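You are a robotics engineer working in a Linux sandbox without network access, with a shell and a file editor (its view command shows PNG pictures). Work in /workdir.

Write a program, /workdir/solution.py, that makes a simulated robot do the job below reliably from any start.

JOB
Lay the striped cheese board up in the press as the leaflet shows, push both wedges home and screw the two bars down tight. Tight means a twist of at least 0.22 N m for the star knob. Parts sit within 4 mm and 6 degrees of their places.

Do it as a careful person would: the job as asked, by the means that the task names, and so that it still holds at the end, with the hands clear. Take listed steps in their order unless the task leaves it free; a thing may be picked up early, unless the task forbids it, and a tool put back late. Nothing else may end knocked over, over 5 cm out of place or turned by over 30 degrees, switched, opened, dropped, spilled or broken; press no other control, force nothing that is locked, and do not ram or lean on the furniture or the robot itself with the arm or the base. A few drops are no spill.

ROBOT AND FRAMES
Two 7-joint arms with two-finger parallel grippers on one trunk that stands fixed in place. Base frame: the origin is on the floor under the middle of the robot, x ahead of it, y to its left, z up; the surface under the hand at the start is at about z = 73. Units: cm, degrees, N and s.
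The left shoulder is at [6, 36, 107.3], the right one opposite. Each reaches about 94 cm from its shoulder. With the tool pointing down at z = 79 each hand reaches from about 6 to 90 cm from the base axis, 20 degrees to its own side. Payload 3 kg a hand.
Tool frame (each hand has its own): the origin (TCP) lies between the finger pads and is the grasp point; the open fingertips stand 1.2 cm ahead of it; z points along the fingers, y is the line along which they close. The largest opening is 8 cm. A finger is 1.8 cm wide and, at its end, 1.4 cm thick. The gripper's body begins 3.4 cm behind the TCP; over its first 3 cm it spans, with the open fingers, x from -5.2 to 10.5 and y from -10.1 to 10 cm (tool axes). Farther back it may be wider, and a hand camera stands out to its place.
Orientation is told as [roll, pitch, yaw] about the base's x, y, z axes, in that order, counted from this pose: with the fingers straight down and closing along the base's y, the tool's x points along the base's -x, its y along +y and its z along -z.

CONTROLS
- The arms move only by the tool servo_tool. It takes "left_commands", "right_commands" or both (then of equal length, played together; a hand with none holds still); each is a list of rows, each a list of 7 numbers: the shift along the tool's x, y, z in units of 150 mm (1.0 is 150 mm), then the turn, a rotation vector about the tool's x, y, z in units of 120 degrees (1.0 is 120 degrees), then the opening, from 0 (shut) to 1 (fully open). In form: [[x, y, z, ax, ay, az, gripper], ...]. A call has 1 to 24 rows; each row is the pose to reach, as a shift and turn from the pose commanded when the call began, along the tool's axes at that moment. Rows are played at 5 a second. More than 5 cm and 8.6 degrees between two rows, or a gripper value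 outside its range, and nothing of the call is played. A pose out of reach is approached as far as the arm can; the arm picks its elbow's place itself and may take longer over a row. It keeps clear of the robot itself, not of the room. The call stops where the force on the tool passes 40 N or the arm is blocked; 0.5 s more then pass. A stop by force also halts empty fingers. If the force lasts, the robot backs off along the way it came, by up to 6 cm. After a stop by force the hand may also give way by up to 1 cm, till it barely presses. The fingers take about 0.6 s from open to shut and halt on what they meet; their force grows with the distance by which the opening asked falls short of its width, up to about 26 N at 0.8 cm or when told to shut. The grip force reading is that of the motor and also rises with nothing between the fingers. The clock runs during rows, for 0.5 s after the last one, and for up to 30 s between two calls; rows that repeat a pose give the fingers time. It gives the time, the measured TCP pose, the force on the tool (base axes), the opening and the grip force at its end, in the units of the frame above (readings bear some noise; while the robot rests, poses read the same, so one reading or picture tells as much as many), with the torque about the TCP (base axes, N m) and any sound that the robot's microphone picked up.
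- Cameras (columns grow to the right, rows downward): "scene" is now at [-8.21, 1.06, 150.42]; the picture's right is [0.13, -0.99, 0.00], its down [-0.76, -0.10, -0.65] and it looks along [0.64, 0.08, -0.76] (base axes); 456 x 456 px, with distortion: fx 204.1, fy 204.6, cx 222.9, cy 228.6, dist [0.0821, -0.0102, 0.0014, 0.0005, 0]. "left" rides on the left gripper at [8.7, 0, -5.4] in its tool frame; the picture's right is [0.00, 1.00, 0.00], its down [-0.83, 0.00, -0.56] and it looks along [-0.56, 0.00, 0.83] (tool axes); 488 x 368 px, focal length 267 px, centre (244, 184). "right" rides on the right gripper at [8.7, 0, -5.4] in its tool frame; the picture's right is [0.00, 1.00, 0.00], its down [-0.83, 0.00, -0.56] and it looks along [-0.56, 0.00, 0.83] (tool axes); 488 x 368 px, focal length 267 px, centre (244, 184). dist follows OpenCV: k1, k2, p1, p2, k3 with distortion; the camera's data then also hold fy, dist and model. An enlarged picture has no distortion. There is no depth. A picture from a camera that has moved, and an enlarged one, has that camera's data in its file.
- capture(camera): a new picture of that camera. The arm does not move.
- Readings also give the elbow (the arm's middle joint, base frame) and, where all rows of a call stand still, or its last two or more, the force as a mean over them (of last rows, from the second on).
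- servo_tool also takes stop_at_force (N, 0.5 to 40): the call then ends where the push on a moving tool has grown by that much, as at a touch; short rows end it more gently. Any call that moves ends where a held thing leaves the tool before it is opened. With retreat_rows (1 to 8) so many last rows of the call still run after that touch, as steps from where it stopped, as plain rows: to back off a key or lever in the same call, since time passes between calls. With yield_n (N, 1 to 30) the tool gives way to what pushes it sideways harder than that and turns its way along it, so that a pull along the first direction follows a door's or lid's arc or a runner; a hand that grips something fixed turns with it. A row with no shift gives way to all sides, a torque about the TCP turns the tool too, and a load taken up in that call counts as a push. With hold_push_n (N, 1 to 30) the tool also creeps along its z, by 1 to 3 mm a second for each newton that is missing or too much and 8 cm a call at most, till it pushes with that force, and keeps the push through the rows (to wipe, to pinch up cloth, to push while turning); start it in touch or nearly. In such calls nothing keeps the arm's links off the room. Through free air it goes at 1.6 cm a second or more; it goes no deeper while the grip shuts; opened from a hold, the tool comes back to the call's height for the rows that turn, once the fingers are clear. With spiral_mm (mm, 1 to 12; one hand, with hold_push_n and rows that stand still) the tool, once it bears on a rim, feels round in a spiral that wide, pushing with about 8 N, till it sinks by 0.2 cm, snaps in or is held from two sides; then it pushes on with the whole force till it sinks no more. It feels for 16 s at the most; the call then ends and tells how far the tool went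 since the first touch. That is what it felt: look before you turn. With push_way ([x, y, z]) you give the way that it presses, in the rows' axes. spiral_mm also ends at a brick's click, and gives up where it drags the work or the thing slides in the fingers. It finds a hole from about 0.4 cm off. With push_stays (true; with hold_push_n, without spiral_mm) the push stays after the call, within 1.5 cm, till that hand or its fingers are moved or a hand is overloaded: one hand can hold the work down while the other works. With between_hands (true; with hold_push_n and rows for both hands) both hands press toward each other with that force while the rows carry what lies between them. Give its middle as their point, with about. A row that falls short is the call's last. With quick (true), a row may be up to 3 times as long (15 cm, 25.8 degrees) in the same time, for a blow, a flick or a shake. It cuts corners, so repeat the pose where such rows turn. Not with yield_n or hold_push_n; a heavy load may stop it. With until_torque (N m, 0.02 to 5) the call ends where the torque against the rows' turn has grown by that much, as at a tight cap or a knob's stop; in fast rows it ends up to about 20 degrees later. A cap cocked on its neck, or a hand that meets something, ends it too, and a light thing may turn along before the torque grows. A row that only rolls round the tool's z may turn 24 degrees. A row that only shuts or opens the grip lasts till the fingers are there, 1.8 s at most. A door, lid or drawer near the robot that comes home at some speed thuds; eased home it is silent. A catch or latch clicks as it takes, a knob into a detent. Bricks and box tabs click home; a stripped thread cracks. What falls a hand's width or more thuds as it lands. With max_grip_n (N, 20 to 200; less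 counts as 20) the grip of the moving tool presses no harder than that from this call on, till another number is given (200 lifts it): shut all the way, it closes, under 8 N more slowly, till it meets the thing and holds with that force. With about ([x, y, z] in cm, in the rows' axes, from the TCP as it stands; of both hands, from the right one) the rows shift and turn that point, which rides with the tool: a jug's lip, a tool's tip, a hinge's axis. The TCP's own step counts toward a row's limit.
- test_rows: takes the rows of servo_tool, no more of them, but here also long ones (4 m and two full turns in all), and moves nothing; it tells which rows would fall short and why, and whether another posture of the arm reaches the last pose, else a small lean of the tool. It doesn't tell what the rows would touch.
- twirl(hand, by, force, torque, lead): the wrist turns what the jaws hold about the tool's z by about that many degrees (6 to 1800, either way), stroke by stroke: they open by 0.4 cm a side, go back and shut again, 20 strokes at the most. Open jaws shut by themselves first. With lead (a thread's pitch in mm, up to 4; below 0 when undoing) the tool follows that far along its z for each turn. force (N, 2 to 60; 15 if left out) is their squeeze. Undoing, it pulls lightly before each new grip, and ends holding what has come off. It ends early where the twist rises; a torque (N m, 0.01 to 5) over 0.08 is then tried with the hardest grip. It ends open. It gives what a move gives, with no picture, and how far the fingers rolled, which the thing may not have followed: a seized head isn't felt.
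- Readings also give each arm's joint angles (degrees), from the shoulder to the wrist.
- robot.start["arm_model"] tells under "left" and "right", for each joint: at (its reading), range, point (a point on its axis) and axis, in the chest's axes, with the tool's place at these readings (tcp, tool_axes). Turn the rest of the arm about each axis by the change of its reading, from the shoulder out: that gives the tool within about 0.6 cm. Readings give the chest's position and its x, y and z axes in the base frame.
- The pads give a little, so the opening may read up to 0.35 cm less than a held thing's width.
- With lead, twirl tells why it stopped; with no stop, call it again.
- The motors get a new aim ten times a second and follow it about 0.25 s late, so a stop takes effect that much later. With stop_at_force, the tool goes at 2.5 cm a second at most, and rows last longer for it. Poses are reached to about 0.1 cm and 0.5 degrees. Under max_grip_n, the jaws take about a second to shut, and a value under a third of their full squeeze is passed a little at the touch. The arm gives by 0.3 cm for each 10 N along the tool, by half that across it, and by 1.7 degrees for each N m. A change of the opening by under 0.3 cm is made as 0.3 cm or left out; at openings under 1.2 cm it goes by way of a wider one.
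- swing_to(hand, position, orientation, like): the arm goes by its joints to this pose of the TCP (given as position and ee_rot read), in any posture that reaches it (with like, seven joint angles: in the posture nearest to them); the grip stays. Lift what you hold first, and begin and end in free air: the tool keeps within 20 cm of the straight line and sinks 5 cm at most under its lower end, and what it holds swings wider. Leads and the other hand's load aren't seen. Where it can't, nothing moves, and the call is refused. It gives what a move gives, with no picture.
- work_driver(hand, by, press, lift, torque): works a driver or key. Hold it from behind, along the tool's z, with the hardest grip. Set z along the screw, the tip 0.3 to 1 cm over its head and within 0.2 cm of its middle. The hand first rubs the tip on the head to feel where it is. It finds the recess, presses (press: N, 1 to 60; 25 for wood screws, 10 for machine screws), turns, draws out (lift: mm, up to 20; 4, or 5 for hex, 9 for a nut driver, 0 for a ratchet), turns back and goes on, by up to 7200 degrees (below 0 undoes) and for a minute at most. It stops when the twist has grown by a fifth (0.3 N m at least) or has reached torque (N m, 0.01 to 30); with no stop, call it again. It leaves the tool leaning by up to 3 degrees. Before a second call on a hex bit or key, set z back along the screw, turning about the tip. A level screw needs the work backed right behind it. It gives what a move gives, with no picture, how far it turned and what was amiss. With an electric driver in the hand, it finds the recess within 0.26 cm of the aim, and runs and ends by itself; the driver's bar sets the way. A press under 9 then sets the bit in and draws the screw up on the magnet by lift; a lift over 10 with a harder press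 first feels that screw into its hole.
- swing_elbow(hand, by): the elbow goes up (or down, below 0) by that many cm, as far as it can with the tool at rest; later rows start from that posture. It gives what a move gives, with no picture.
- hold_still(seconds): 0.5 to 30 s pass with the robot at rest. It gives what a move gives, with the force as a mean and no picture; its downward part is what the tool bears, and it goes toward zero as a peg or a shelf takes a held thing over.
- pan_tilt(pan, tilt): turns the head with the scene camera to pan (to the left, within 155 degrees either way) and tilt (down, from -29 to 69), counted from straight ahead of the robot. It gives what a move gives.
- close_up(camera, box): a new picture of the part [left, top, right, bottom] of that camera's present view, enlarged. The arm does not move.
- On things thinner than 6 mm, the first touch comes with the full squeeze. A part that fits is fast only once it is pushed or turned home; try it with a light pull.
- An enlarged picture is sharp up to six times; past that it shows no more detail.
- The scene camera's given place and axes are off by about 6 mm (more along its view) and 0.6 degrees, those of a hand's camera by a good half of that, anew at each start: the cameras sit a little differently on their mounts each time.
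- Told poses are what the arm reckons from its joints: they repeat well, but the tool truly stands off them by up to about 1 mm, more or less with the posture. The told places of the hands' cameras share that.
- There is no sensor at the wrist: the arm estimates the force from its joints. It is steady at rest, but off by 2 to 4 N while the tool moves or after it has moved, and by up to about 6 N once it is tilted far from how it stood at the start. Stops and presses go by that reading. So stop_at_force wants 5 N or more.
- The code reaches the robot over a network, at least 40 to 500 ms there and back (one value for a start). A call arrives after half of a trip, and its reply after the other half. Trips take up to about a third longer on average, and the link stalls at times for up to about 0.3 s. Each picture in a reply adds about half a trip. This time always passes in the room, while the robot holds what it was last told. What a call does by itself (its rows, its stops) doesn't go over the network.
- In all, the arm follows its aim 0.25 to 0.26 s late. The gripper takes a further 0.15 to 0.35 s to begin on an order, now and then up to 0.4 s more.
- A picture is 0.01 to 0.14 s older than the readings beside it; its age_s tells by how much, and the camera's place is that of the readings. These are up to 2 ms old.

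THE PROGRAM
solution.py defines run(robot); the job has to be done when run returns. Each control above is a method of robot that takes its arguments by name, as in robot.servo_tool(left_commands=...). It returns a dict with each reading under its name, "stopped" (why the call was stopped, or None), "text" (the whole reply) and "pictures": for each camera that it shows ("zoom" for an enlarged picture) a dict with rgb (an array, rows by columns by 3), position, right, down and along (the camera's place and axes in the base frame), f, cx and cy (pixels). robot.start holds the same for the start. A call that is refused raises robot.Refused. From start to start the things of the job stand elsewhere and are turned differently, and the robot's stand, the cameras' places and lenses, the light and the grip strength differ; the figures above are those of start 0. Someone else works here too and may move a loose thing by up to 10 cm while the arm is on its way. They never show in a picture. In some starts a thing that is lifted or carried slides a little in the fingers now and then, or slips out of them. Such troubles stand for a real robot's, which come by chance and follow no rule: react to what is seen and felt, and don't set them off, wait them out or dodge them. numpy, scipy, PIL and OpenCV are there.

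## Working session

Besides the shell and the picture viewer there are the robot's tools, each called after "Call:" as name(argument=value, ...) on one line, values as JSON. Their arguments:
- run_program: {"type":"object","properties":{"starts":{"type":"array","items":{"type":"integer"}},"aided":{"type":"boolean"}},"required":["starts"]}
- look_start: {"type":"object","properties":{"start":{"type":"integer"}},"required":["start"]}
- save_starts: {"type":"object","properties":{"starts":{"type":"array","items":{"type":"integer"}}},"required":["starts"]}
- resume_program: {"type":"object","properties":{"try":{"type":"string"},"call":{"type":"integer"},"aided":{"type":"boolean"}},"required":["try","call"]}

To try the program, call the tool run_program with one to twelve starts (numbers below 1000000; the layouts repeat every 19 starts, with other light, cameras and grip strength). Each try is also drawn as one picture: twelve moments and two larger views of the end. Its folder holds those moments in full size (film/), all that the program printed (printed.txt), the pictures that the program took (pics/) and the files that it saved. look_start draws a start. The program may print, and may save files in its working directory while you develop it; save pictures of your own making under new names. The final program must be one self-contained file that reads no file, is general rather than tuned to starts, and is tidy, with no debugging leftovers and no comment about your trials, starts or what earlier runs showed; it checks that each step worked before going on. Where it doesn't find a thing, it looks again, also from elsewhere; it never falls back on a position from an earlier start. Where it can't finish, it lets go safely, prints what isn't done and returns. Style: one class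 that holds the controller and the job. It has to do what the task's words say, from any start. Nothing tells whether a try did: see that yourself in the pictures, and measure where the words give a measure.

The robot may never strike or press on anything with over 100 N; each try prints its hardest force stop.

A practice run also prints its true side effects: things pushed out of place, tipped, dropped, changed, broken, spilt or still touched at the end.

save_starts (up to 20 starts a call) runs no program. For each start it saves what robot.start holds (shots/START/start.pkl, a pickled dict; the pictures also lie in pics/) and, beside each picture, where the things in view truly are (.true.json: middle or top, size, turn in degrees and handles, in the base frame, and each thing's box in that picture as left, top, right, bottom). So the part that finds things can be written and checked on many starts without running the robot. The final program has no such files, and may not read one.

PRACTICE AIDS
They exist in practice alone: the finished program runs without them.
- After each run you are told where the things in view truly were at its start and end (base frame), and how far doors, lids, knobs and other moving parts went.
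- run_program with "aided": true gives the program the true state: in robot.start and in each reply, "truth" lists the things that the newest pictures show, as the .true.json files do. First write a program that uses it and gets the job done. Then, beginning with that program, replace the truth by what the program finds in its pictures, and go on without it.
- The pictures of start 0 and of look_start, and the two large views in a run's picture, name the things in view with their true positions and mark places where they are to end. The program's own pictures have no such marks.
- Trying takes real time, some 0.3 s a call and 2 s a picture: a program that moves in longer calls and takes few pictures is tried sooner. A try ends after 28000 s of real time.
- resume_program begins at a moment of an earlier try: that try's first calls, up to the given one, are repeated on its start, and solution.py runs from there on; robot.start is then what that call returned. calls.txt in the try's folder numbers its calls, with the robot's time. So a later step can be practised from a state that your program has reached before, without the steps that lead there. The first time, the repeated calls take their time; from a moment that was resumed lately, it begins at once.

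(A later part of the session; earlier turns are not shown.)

View /workdir/m.png

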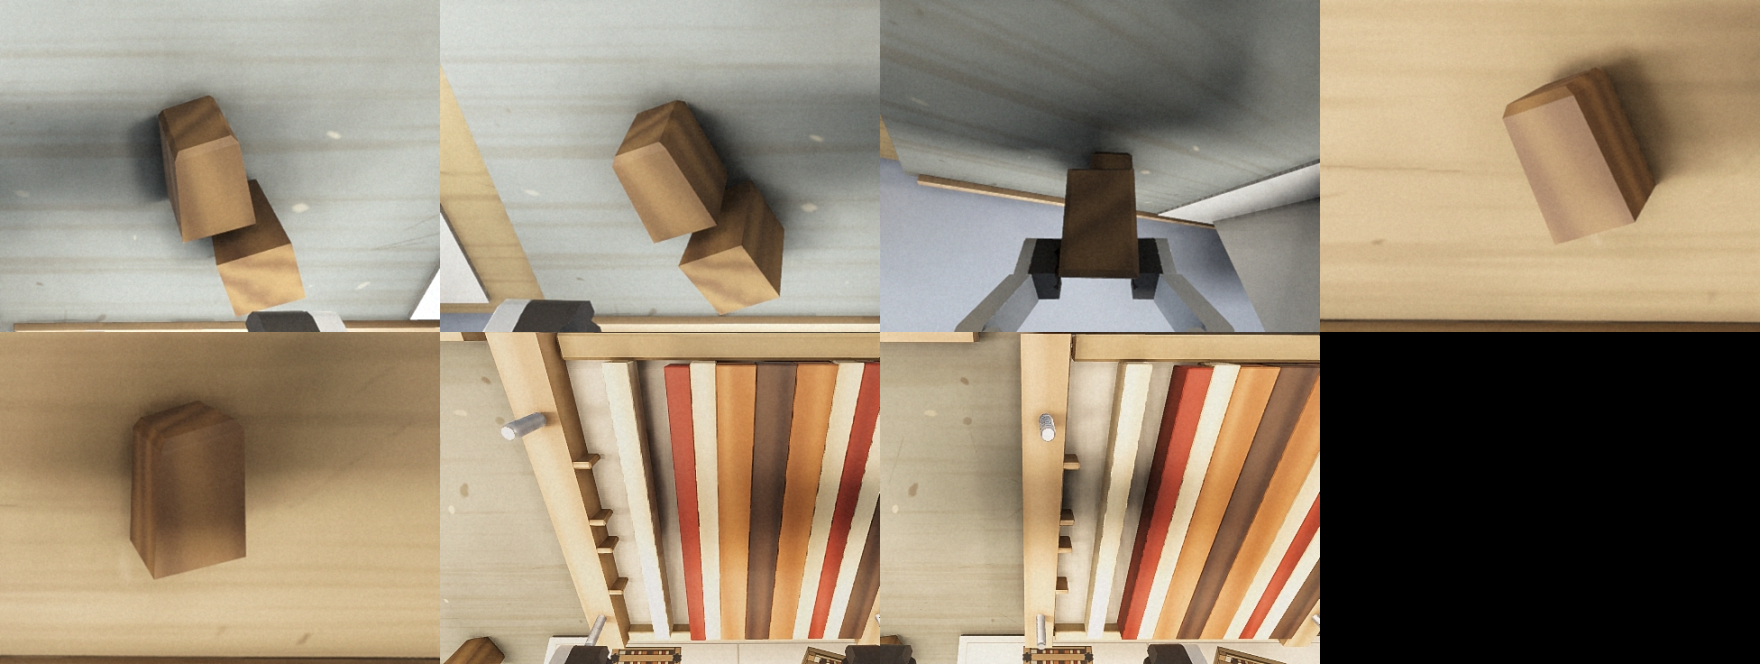

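```bash
cd /workdir && wc -l src/* && cat build.sh && cat src/00_head.py src/05_const.py src/10_geom.py src/20_shapes.py
```

```text
   17 src/00_head.py
   43 src/05_const.py
  187 src/10_geom.py
  102 src/20_shapes.py
   99 src/30_motion.py
  159 src/40_see.py
   96 src/45_press.py
   56 src/48_relief.py
  191 src/50_survey.py
   96 src/55_stock.py
   85 src/60_room.py
  187 src/65_pick.py
  132 src/67_regrip.py
  247 src/70_job.py
   25 src/89_dev.py
   16 src/90_run.py
 1738 total
#!/bin/bash
# build.sh [experiment.py]
cd /workdir; cat src/[0-9]*.py $1 > solution.py; python3 -c "import ast;ast.parse(open('solution.py').read())"
"""Lays up the striped cheese board in its press, wedges it and screws the two bars down.

Lengths are in cm, angles in degrees, poses are 4 x 4 matrices in the base frame. Parts are
found by fitting their drawn edges to the pictures of the hand cameras, which are first
calibrated on the press itself.
"""
import functools
import itertools
from collections import Counter
from types import SimpleNamespace as Record

import cv2
import numpy as np
from scipy.spatial import ConvexHull, cKDTree
from scipy.spatial.transform import Rotation

OTHER = {"left": "right", "right": "left"}
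UP = np.array([0.0, 0.0, 1.0])
SIDE = {"left": 1, "right": -1}

# The robot.
FINGERS_DOWN = np.diag([-1.0, 1.0, -1.0])
CAMERA_MOUNT = np.array([[0, -0.8263, -0.5632, 8.7], [1, 0, 0, 0],
                         [0, -0.5632, 0.8263, -5.4], [0, 0, 0, 1]])
FINGERTIP = 1.22
WIDEST = 8.0
PAD_GIVE = 0.07
WRIST_REACH = 71.6

# The press, about the middle of its floor.
FENCE = 11.2
PRESS_FOOT = 2.72
STUD_TOP = 5.2
STUDS = [(8.22, 12.27), (8.22, -12.27), (-8.22, 12.27), (-8.22, -12.27)]
LEAD = 1.25
TWIST = 0.36

# How firmly a fit is held at its first pose, along and about the base axes.
FREE = (0, 0, 0, 0, 0, 0)
LEVEL = (0, 0, 0, 1e6, 1e6, 0)
SLIDING = (0, 0, 1e7, 1e6, 1e6, 0)
RESTING = (600, 600, 1e7, 1e6, 1e6, 20)
IN_FINGERS = (300, 3e3, 1e3, 1e3, 3, 100)
DAMPING = np.array([20, 20, 20, 0.05, 0.05, 0.05])
BENCH = 73.0
OVERHEAD = BENCH + 31

# The leaflet's order of the strips, from the plain rail to the pockets.
PATTERN = ["brown", "cream", "red", "cream", "orange", "brown",
           "orange", "cream", "red", "cream", "brown"]
COUNTS = Counter(PATTERN, wedge=2, bar=2, knob=4)
BEAMS = ("brown", "orange", "cream", "red", "bar")

# Upper faces in balanced light: log of the lightness L + 16, and a and b as shares of it.
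TINTS = {"brown": (3.9, 0.14, 0.13), "orange": (4.28, 0.25, 0.46), "cream": (4.63, 0.0, 0.11),
         "red": (4.07, 0.58, 0.36), "bar": (4.45, 0.06, 0.23), "wedge": (4.17, 0.12, 0.35),
         "knob": (3.6, 0.015, -0.07)}
LEAST_SCORE = 0.36
SURE_SCORE = 0.56
MOUNT_STIFFNESS = (500, 500, 200, 500, 500, 500)

def unit(v):
    return v / np.maximum(np.linalg.norm(v, axis=-1, keepdims=True), 1e-9)


def turn(vector):
    """Rotation matrix of a rotation vector in degrees."""
    return cv2.Rodrigues(np.radians(np.asarray(vector, float)))[0]


def turn_of(matrix):
    """Rotation vector, in degrees, of a rotation matrix or pose."""
    return Rotation.from_matrix(matrix[:3, :3]).as_rotvec(degrees=True)


def pose(place=(0, 0, 0), axes=None):
    result = np.eye(4)
    result[:3, 3] = place
    if axes is not None:
        result[:3, :3] = axes
    return result


def spin(vector):
    return pose(axes=turn(vector))


def inverse(frame):
    return pose(-frame[:3, :3].T @ frame[:3, 3], frame[:3, :3].T)


def carry(frame, points):
    """Points given in a frame, told in that frame's parent."""
    return np.asarray(points, float) @ frame[:3, :3].T + frame[:3, 3]


def raised(frame, height):
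    return pose(UP * height) @ frame


def angle_between(a, b):
    return np.degrees(np.arccos(np.clip(unit(a) @ unit(b), -1, 1)))


def swing(a, b):
    """The shortest rotation vector that takes one direction to another."""
    return unit(np.cross(a, b)) * angle_between(a, b)


def turned(at, vector):
    """A pose turned on the spot by a rotation vector in its parent's axes."""
    return pose(at[:3, 3], turn(vector) @ at[:3, :3])


def bearing(v):
    return np.degrees(np.arctan2(v[1], v[0]))


def wrap(angle, period=360):
    return (angle + period / 2) % period - period / 2


def corners(low, high):
    return np.array(list(itertools.product(*zip(low, high))), float)


def planes_of(points):
    """Faces (outward normal, offset) of the convex hull of some points."""
    return np.unique(ConvexHull(points).equations.round(5), axis=0)


def moved_planes(frame, planes):
    normals = planes[:, :3] @ frame[:3, :3].T
    return np.column_stack([normals, planes[:, 3] - normals @ frame[:3, 3]])


def circle(radius, count):
    angles = np.arange(count) * 2 * np.pi / count
    return np.column_stack([radius * np.cos(angles), radius * np.sin(angles)])


def prism(outline, low, high, axes=(0, 1, 2), spacing=1.0):
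    """An anticlockwise outline drawn out from low to high along the last of the axes.

    Each edge sample holds its point, half its extent and the normals of its two faces.
    """
    ends = [np.column_stack([outline, np.full(len(outline), z)]) for z in (low, high)]
    sides = unit(np.cross(np.roll(ends[0], -1, 0) - ends[0], UP))
    edges = []
    for i, side in enumerate(sides):
        j = (i + 1) % len(sides)
        for a, b, other in ((ends[0][i], ends[0][j], -UP), (ends[1][i], ends[1][j], UP),
                            (ends[0][i], ends[1][i], sides[i - 1])):
            length = np.linalg.norm(b - a)
            count = int(max(round(length / spacing), min(4, round(length / 0.45)), 1))
            edges += [(a + (b - a) * (k + 0.5) / count, (b - a) / count / 2, side, other)
                      for k in range(count)]
    order = np.argsort(axes)
    points = np.vstack(ends)[:, order]
    return Record(edges=np.array(edges)[..., order], solids=[planes_of(points)], points=points)


def block(low, high, spacing=1.0):
    outline = [(low[0], low[1]), (high[0], low[1]), (high[0], high[1]), (low[0], high[1])]
    return prism(outline, low[2], high[2], spacing=spacing)


def joined(shapes):
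    return Record(edges=np.vstack([s.edges for s in shapes]),
                  solids=[solid for s in shapes for solid in s.solids],
                  points=np.vstack([s.points for s in shapes]))


def hidden_by(planes, eye, points):
    """Which of the points a convex solid hides from the eye."""
    at_eye = planes[:, :3] @ eye + planes[:, 3] + 0.03
    slope = points @ planes[:, :3].T + planes[:, 3] + 0.03 - at_eye
    slope[np.abs(slope) < 1e-9] = 1e-9
    crossing = -at_eye / slope
    enter = np.where(slope < 0, crossing, 0).max(1)
    leave = np.where(slope > 0, crossing, 1).min(1)
    return np.maximum(enter, 0) < np.minimum(leave, 1)


def project(view, points, camera=None):
    camera = view.camera if camera is None else camera
    local = (points - camera[:3, 3]) @ camera[:3, :3]
    return local[..., :2] / np.maximum(local[..., 2:], 0.05) * view.focal + view.centre


def pixels_per_cm(view, at):
    return view.focal / np.linalg.norm(view.camera[:3, 3] - at[:3, 3])


def rays(view, pixels):
    flat = (np.asarray(pixels, float) - view.centre) / view.focal
    return unit(np.concatenate([flat, np.ones_like(flat[..., :1])], -1) @ view.camera[:3, :3].T)


def on_level(view, pixels, height):
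    ways, eye = rays(view, pixels), view.camera[:3, 3]
    return eye + ways * (height - eye[2]) / np.minimum(ways[..., 2:], -0.05)


def sample(image, pixels):
    """Values of an image at an array of pixels of any shape."""
    grid = np.asarray(pixels, np.float32)
    grid = grid.reshape(len(grid), -1, 2)
    values = cv2.remap(image, grid, None, cv2.INTER_LINEAR, borderMode=cv2.BORDER_REPLICATE)
    return values.reshape(pixels.shape[:-1] + image.shape[2:])



def thinned(points, cell):
    """One of the points from each cell of a grid."""
    cells = np.round(points / cell).astype(np.int64) @ (1 << 40, 1 << 20, 1)
    return points[np.unique(cells, return_index=True)[1]]


def off_lines(points, lines):
    """Distance of each point from each line, given by its two ends."""
    ways, offsets = lines[:, 1] - lines[:, 0], points[:, None] - lines[:, 0]
    shares = np.clip(np.sum(offsets * ways, 2) / np.sum(ways * ways, 1), 0, 1)
    return np.linalg.norm(offsets - shares[..., None] * ways, axis=2)


def room_below(planes, points, margins):
    """How far a convex solid, widened sideways by the margins, can sink onto the points."""
    slope = np.where(np.abs(planes[:, 2]) < 1e-6, 1e-6, planes[:, 2])
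    widening = margins[:, None] * np.linalg.norm(planes[:, :2], axis=1)
    crossing = (widening - points @ planes[:, :3].T - planes[:, 3]) / slope
    enter, leave = crossing[:, slope < 0].max(1), crossing[:, slope > 0].min(1)
    return enter[enter < leave].min(initial=np.inf)


def levelled(at, within):
    """A pose with its z axis made plumb, if it is within so many degrees of that."""
    axis = at[:3, 2] * np.sign(at[2, 2])
    return turned(at, swing(axis, UP)) if angle_between(axis, UP) < within else at


def agreed(clouds, cell, votes):
    """The points, one to a cell, that so many of the clouds have in common."""
    points = thinned(np.vstack(clouds), cell)
    near = [np.isfinite(cKDTree(cloud).query(points, distance_upper_bound=0.3 + cell / 2)[0])
            for cloud in clouds]
    return points[np.sum(near, 0) >= votes]

def press_shape():
    """The press about the middle of its floor: strips lie along x, the pockets are at -y."""
    shapes = [prism([(-13.68, 0), (-10.74, 0), (-11.05, 1.95), (-13.68, 1.95)],
                    -12.45, 12.45, (1, 2, 0)),
              block((-12.45, FENCE, 0), (12.45, 13.67, 1.9)),
              block((11.14, -10.74, 0), (12.45, FENCE, 1.05)),
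              block((-12.45, -10.74, 0), (-11.14, FENCE, 1.05))]
    shapes += [block((x - 0.22, -11.05, 0), (x + 0.22, -10, 1.85)) for x in (-5.4, -1.2, 1.2, 5.4)]
    shapes += [prism(circle(0.39, 12) + stud, 1.9, STUD_TOP - 0.07) for stud in STUDS]
    press = joined(shapes)
    floor = [(x, y, 0) for x in range(-10, 11) for y in range(-10, 11)]
    press.skin = np.vstack([press.edges[:, 0], press.points, floor])
    x, y, z = np.abs(press.edges[:, 0].T)
    press.edges = press.edges[(z > 0.05) | ((x < 12) & (y < 13))]
    press.solids.append(planes_of(corners((-12.45, -13.68, -PRESS_FOOT), (12.45, 13.67, 0))))
    return press


def part_shape(body, half, look_alikes, twins, stances, offset, depth, ends=()):
    """A loose part.

    In its look-alike poses it is hard to tell from itself, in its twin poses it serves as well.
    A stance is a frame in which it can be taken from above, across y. The offset and depth
    tell how far from its middle and how far below its top the fingertips should take it.
    """
    edges = body.edges[:, 0]
    skin = thinned(np.vstack([body.points, edges, edges * (1, 0, 1), edges * (1, 1, 0)]), 0.5)
    return Record(**vars(body), skin=skin, hull=planes_of(corners(-np.array(half), half)),
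                  half=np.array(half), look_alikes=look_alikes, twins=twins, stances=stances,
                  offset=offset, depth=depth, ends=ends)


def beam_shape(size, offset, holes=()):
    """A strip or bar lies along x; the edges at its two ends tell it from other long things."""
    half = np.array(size) / 2
    beam = block(-half, half, 1.3)
    for x in holes:
        rim = prism(circle(0.47, 10)[::-1] + (x, 0), -half[2], half[2]).edges
        beam.edges = np.vstack([beam.edges, rim[np.abs(rim[:, 1, 2]) < 0.01]])
    crosswise = beam.edges[np.abs(beam.edges[:, 1, 0]) < 0.3]
    ends = [Record(solids=beam.solids, edges=crosswise[crosswise[:, 0, 0] * way > 0])
            for way in (-1, 1)]
    stances = [frame for frame in QUARTER_TURNS if frame[0, 0]]
    twins = [frame for frame in stances if frame[1, 1] or half[1] == half[2]]
    return part_shape(beam, half, [pose(), spin((90, 0, 0))], twins, stances, offset, 1.7, ends)


def wedge_shape():
    """The wedge stands on its thin end; its sloped face looks along +x."""
    side = [(-1.55, -2.07), (0.92, -2.07), (1.55, 2.3), (-1.55, 2.3)]
    wedge = prism(side, -1.8, 1.8, (0, 2, 1), spacing=0.55)
    wedge.points = np.vstack([wedge.points, corners((-1.33, -1.58, -2.3), (0.7, 1.58, -2.3))])
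    core = pose((-0.17, 0, 0), turn((0, 4.1, 0)))
    look_alikes = [core @ frame @ inverse(core) for frame in QUARTER_TURNS if frame[2, 2]]
    return part_shape(wedge, (1.55, 1.8, 2.3), look_alikes, [pose()], QUARTER_TURNS, 0, 1.9)


def knob_shape():
    """The knob stands on its hub, with a lobe along x."""
    star = circle(1, 36) * (1.75 + 0.13 * np.cos(np.arange(36) * np.pi / 3))[:, None]
    head = prism(star, 0.0, 1.03, spacing=2)
    head.solids = prism(circle(1.6, 12), 0.0, 1.03).solids
    head.edges = head.edges[np.abs(head.edges[:, 1, 2]) < 0.01]
    knob = joined([head, prism(circle(0.9, 12), -1.15, 0.0)])
    twins = [spin(UP * yaw) for yaw in range(0, 360, 60)]
    stances = [twin @ spin((0, pitch, 0)) for twin in twins for pitch in range(0, 360, 90)]
    look_alikes = [pose(), pose(UP, turn((180, 0, 0)))]
    return part_shape(knob, (1.85, 1.75, 1.15), look_alikes, twins, stances, 0, 1.5)


def hand_pieces(opening):
    """Corners, in the tool's frame, of the convex pieces of a hand: four of fingers, then more."""
    def slabs(*layers):
        return np.vstack([corners((-x, low, z), (x, high, z)) for x, low, high, z in layers])

    pad = opening / 2
    finger = [slabs((0.9, pad, pad + 1.4, FINGERTIP), (0.9, pad, pad + 1.4, -0.6)),
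              slabs((1, pad + 0.6, pad + 1.4, -0.6), (1.1, pad + 0.6, pad + 2.55, -2.6),
                    (1.1, pad + 0.6, pad + 2.55, -3.4))]
    return finger + [piece * (1, -1, 1) for piece in finger] + [
        slabs((1.6, -9.2, 9.2, -3.4), (2.2, -10.2, 10.2, -4.6), (3, -10.4, 10.4, -10.5)),
        corners((-5.4, -2, -8.5), (-2, 2, -4.3)),
        np.array([(x, y, z) for y in (-2.2, 2.2) for x, z in (
            (3, -9), (7.4, -6), (9.7, -4.7), (11.4, -7.2), (11.4, -9), (3, -13))]),
        prism(circle(4.9, 8), -17, -10.5).points, prism(circle(8, 8), -31, -17).points]


@functools.lru_cache(None)
def hand_shape(opening):
    pieces = hand_pieces(opening)
    return Record(solids=[(piece, planes_of(piece)) for piece in pieces],
                  fingers=np.vstack(pieces[:4]), body=np.vstack(pieces[4:7]))


QUARTER_TURNS = [pose(axes=axes) for axes in Rotation.create_group("O").as_matrix().round()]
PRESS = press_shape()
WIDE, NARROW = beam_shape((22, 2.2, 2.2), 4.5), beam_shape((22, 1.4, 2.2), 4.5)
BAR = beam_shape((27.2, 2.6, 2.4), 6.2, holes=(-12.27, 12.27))
WEDGE, KNOB = wedge_shape(), knob_shape()
SHAPES = {"brown": WIDE, "orange": WIDE, "cream": NARROW, "red": NARROW,
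          "bar": BAR, "wedge": WEDGE, "knob": KNOB}
```

```bash
cd /workdir && cat src/30_motion.py src/40_see.py
```

```text
class CheeseBoardJob:
    """Controls both arms and does the job."""

    def __init__(self, robot):
        self.robot = robot
        self.reading = robot.start
        self.opening = {hand: min(robot.start[hand + "_gripper_width"], WIDEST) for hand in SIDE}
        chest = pose(robot.start["chest position"], np.transpose(robot.start["chest axes"]))
        self.shoulder = {hand: carry(chest, (6, 36 * side, 0)) for hand, side in SIDE.items()}
        self.whole_picture = {hand: robot.capture(camera=hand)["pictures"][hand] for hand in SIDE}
        self.mount_error = {}
        self.balance = {}
        self.press = self.ground = self.ground_tree = self.far_edge = self.clutter = None
        self.loose, self.seated = [], []
        self.held = self.stray = self.lost = None
        self.chance = np.random.default_rng(0)

    # ---------------------------------------------------------------- moving

    def tool(self, hand):
        axes = Rotation.from_euler("xyz", self.reading[hand + "_ee_rot"], degrees=True)
        return pose(self.reading[hand + "_position"], axes.as_matrix() @ FINGERS_DOWN)

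    def width(self, hand):
        return self.reading[hand + "_gripper_width"]

    def force(self, hand):
        return np.array(self.reading[hand + "_force"])

    @staticmethod
    def hand_pose(place, yaw, lean=(0, 0, 0)):
        """Fingers down, turned by yaw, then leant by a level rotation vector."""
        return pose(place, turn(lean) @ turn(UP * yaw) @ FINGERS_DOWN)

    def heading(self, hand, tool):
        """A pose's yaw, unwound as the last joint has to take it, its lean and that joint."""
        lean = swing(-UP, tool[:3, 2])
        yaw = bearing(-turn(-lean) @ tool[:3, 0])
        outward = bearing(tool[:3, 3] - 20.7 * tool[:3, 2] - self.shoulder[hand])
        joint = wrap(SIDE[hand] * (yaw - outward) + 45) - 45
        return outward + SIDE[hand] * joint, lean, joint

    def stretch(self, hand, tool):
        """How far the wrist has to be from the shoulder for a pose."""
        flange = tool[:3, 3] - 20.7 * tool[:3, 2] - self.shoulder[hand]
        along = flange @ tool[:3, 2]
        return np.hypot(along, np.linalg.norm(flange - along * tool[:3, 2]) - 8.8)

    def line(self, hand, start, goal, step=4.0):
        """Poses from start to goal, a row apart."""
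        (yaw_a, lean_a, _), (yaw_b, lean_b, _) = (self.heading(hand, p) for p in (start, goal))
        shift = goal[:3, 3] - start[:3, 3]
        angle = abs(yaw_b - yaw_a) + np.linalg.norm(lean_b - lean_a)
        count = int(max(np.linalg.norm(shift) / step, angle / min(8.0, 6 * step))) + 1
        return [self.hand_pose(start[:3, 3] + shift * k, yaw_a + (yaw_b - yaw_a) * k,
                               lean_a + (lean_b - lean_a) * k)
                for k in np.arange(1, count + 1) / count]

    def play(self, hand, poses, **options):
        """Runs through the poses; False if the robot stopped on the way."""
        for first in range(0, len(poses), 24):
            back = inverse(self.tool(hand))
            steps = [back @ goal for goal in poses[first:first + 24]]
            if np.linalg.norm(steps[0][:3, 3]) > 4.9 or np.linalg.norm(turn_of(steps[0])) > 8.5:
                if not self.move(hand, poses[first], 2.0, **options):
                    return False
                back = inverse(self.tool(hand))
                steps = [back @ goal for goal in poses[first:first + 24]]
            rows = [np.r_[s[:3, 3] / 15, turn_of(s) / 120, self.opening[hand] / WIDEST].tolist()
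                    for s in steps]
            self.reading = self.robot.servo_tool(**{hand + "_commands": rows}, **options)
            if self.reading["stopped"]:
                return False
        return True

    def move(self, hand, goal, step=4.0, **options):
        return self.play(hand, self.line(hand, self.tool(hand), goal, step), **options)

    def settle(self, hand, goal):
        """Goes to a pose in free air and takes out what error is left."""
        for _ in range(3):
            error = inverse(self.tool(hand)) @ goal
            if np.linalg.norm(error[:3, 3]) < 0.04 and np.linalg.norm(turn_of(error)) < 0.18:
                break
            self.move(hand, goal, 1.5)

    def jaws(self, hand, opening, **options):
        self.opening[hand] = float(np.clip(opening, 0, WIDEST))
        self.play(hand, [self.tool(hand)] * 3, **options)

    def rest(self, hand, goal):
        """Goes to a pose in free air and waits for the picture to stand still."""
        return self.play(hand, self.line(hand, self.tool(hand), goal) + [goal])

    def within_reach(self, hand, tool, spare=2.0):
        """The pose, drawn toward the shoulder as far as it has to be."""
        inward = unit((self.shoulder[hand] - tool[:3, 3]) * (1, 1, 0))
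        return pose(inward * max(self.stretch(hand, tool) - WRIST_REACH + spare, 0)) @ tool

    # ---------------------------------------------------------------- seeing

    def picture(self, hand, around=None):
        """A view from a hand's camera, enlarged about the given points if there are any."""
        if around is None:
            return self.view_of(self.robot.capture(camera=hand)["pictures"][hand], hand)
        whole = self.whole_picture[hand]
        size = np.array(whole["rgb"].shape[1::-1])
        lens = Record(focal=whole["f"], centre=np.array([whole["cx"], whole["cy"]]))
        pixels = np.clip(project(lens, around, self.tool(hand) @ CAMERA_MOUNT), 0, size)
        half = size / 2 * np.clip((np.ptp(pixels, axis=0) / size).max(), 0.45, 1)
        middle = np.clip((pixels.min(0) + pixels.max(0)) / 2, half, size - half)
        box = np.r_[middle - half, middle + half].round().astype(int).tolist()
        return self.view_of(self.robot.close_up(camera=hand, box=box)["pictures"]["zoom"], hand)

    def view_of(self, picture, hand=None):
        """A picture in Lab colours with its camera and a mask of what the fingers leave free."""
        told = pose(picture["position"],
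                    np.transpose([picture["right"], picture["down"], picture["along"]]))
        error = self.mount_error.get(hand, pose())
        rgb = np.asarray(picture["rgb"], np.float32) / 255
        balanced = np.clip(rgb * np.float32(self.balance.get(hand, 1)), 0, 1)
        view = Record(picture=picture, told=told, camera=told @ error, focal=picture["f"],
                      centre=np.array([picture["cx"], picture["cy"]]) - 0.5,
                      lab=cv2.GaussianBlur(cv2.cvtColor(balanced, cv2.COLOR_RGB2Lab), (0, 0), 0.7),
                      free=np.zeros(rgb.shape[:2], np.uint8), grains={})
        view.free[3:-3, 3:-3] = 1
        for side in (-1, 1) if hand else ():
            pad = self.width(hand) / 2
            finger = np.vstack([corners((-1.1, pad - 0.1, -1), (1.05, pad + 1.5, 1.3)),
                                corners((-1.3, pad, -4), (1.3, pad + 2.9, -3))]) * (1, side, 1)
            pixels = project(view, finger, CAMERA_MOUNT @ error)
            cv2.fillConvexPoly(view.free, cv2.convexHull(pixels.astype(np.int32)), 0)
        return view

    @staticmethod
    def in_sight(view, points, blockers=()):
        eye = view.camera[:3, 3]
        seen = sample(view.free, project(view, points)) > 0
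        seen &= (points - eye) @ view.camera[:3, 2] > 2
        for planes in blockers:
            seen &= ~hidden_by(planes, eye, points)
        return seen

    def visible_edges(self, view, shape, at, blockers=()):
        """The shape's outline and sharp edges that the view should show."""
        eye = carry(inverse(at), view.camera[:3, 3])
        points, _, one, other = shape.edges.transpose(1, 0, 2)
        facing = [np.sum(normals * (eye - points), 1) > 0 for normals in (one, other)]
        shown = (facing[0] != facing[1]) | (facing[0] & (np.sum(one * other, 1) < 0.6))
        for planes in shape.solids:
            shown &= ~hidden_by(planes, eye, points)
        return shape.edges[shown & self.in_sight(view, carry(at, points), blockers)]

    @staticmethod
    def match_edges(view, edges, at, reach):
        """Looks up to reach pixels across each edge sample for a step in colour."""
        start, middle, end = (project(view, carry(at, edges[:, 0] + k * edges[:, 1]))
                              for k in (-1, 0, 1))
        across = unit(end - start)[:, ::-1] * (1, -1)
        offsets = np.arange(-round(2 * reach) - 3, round(2 * reach) + 4) / 2
        grid = (middle[:, None, None] + across[:, None, None] * offsets[:, None, None]
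                + (end - start)[:, None, None] * np.linspace(-0.35, 0.35, 4)[:, None])
        profile = sample(view.lab, grid).sum(2) / 4
        steps = np.linalg.norm(profile[:, 2:] - profile[:, :-2], axis=2)
        before, peak, after, offsets = steps[:, :-2], steps[:, 1:-1], steps[:, 2:], offsets[2:-2]
        strength = (peak >= after) * (peak > before) * peak ** 2 / (peak ** 2 + 2.0 ** 2)
        best = np.arange(len(edges)), np.argmax(strength * np.exp(-1.2 * (offsets / reach) ** 2), 1)
        bend = np.minimum(before[best] - 2 * peak[best] + after[best], -1e-6)
        offset = offsets[best[1]] + np.clip(0.25 * (before[best] - after[best]) / bend, -0.3, 0.3)
        return Record(across=across, offset=offset, strength=strength[best])

    @staticmethod
    def edge_slopes(view, points, across, frame):
        """Pixels by which points move across their edges per cm and degree of a frame's motion."""
        local = carry(inverse(view.camera), points)
        slope = np.column_stack([across, -np.sum(across * local[:, :2], 1) / local[:, 2]])
        slope = (slope * view.focal / local[:, 2:]) @ view.camera[:3, :3].T @ frame[:3, :3]
        return np.hstack([slope, np.radians(np.cross(carry(inverse(frame), points), slope))])

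    def fit(self, views, shape, at, reach=0.6, stiffness=FREE, blockers=(), rounds=7):
        """Draws a shape onto the edges in the views from up to reach cm away.

        The stiffness holds it back, along and about the base axes, at the pose it came with.
        """
        travel, stiffness, sights = np.zeros(6), np.array(stiffness, float), []
        for count in range(rounds):
            if count % 3 == 0:
                sights = [(view, self.visible_edges(view, shape, at, blockers)) for view in views]
            normal, pull = np.diag(stiffness + DAMPING), -stiffness * travel
            for view, edges in sights:
                if len(edges) < 4:
                    continue
                scale = pixels_per_cm(view, at)
                least = max(2, 0.11 * scale)
                pixels = least * max(reach * scale / least, 1) ** max(1 - count / (rounds - 1.5), 0)
                found = self.match_edges(view, edges, at, pixels)
                weight = found.strength / (1 + (2.5 * found.offset / pixels) ** 2)
                slopes = self.edge_slopes(view, carry(at, edges[:, 0]), found.across,
                                          pose(at[:3, 3]))
                normal += slopes.T @ (slopes * weight[:, None])
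                pull += slopes.T @ (weight * found.offset)
            step = np.linalg.solve(normal, pull)
            travel += step
            at = pose(at[:3, 3] + step[:3], turn(step[3:]) @ at[:3, :3])
        return at

    def support(self, views, shape, at, blockers=()):
        """The share, 0 to 1, of the shape's visible edges that the views do show."""
        shares = [np.zeros(4)]
        for view in views:
            edges = self.visible_edges(view, shape, at, blockers)
            if len(edges):
                slack = max(1.3, 0.11 * pixels_per_cm(view, at))
                found = self.match_edges(view, edges, at, 2 * slack)
                shares.append(found.strength * np.exp(-(found.offset / slack) ** 2))
        return np.concatenate(shares).mean()

    @staticmethod
    def grain(view, blur):
        """Edges of a view, strong and weak alike, as the cosine and sine of twice their angle."""
        blur = 1.4 ** round(np.log(blur) / np.log(1.4))
        if not view.grains:
            right, down = (cv2.Sobel(view.lab, -1, *way, scale=0.125) for way in ((1, 0), (0, 1)))
            doubled = np.dstack([np.sum(right ** 2 - down ** 2, 2), np.sum(2 * right * down, 2)])
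            strongest = cv2.dilate(np.linalg.norm(doubled, axis=2), np.ones((5, 5)))
            view.grains[0] = doubled * (view.free / (strongest + 2.0 ** 2))[..., None]
        if blur not in view.grains:
            view.grains[blur] = (cv2.GaussianBlur(view.grains[0], (0, 0), blur)
                                 * np.float32(np.hypot(blur, 0.8) / 0.8))
        return view.grains[blur]

    def hunt(self, views, shape, guesses, span, step, keep, blockers=(), frame=None):
        """Shifts each guessed pose over a grid; gives the few poses that meet most edges."""
        shifts = np.array(list(itertools.product(
            *(np.arange(-round(s / step), round(s / step) + 1) * step for s in span))))
        if frame is not None:
            shifts = shifts @ frame[:3, :3].T
        grains = [self.grain(view, max(0.7 * step * pixels_per_cm(view, guesses[0]), 0.8))
                  for view in views]
        found = []
        for guess in guesses:
            total, count = np.zeros(len(shifts)), 20
            for view, grain in zip(views, grains):
                edges = self.visible_edges(view, shape, guess, blockers)[::2]
                if len(edges) == 0:
                    continue
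                points = carry(guess, edges[:, 0])
                u, v = unit(project(view, carry(guess, edges[:, 0] + edges[:, 1]))
                            - project(view, points)).T
                local = (np.float32(carry(inverse(view.camera), points))[:, None]
                         + np.float32(shifts @ view.camera[:3, :3]))
                pixels = local[..., :2] * (view.focal / local[..., 2:]) + np.float32(view.centre)
                total += np.einsum("esk,ke->s", sample(grain, pixels),
                                   np.float32([v * v - u * u, -2 * u * v]))
                count += len(edges)
            found.append((total.max() / count, pose(shifts[total.argmax()]) @ guess))
        return [at for _, at in sorted(found, key=lambda pair: -pair[0])[:keep]]
```

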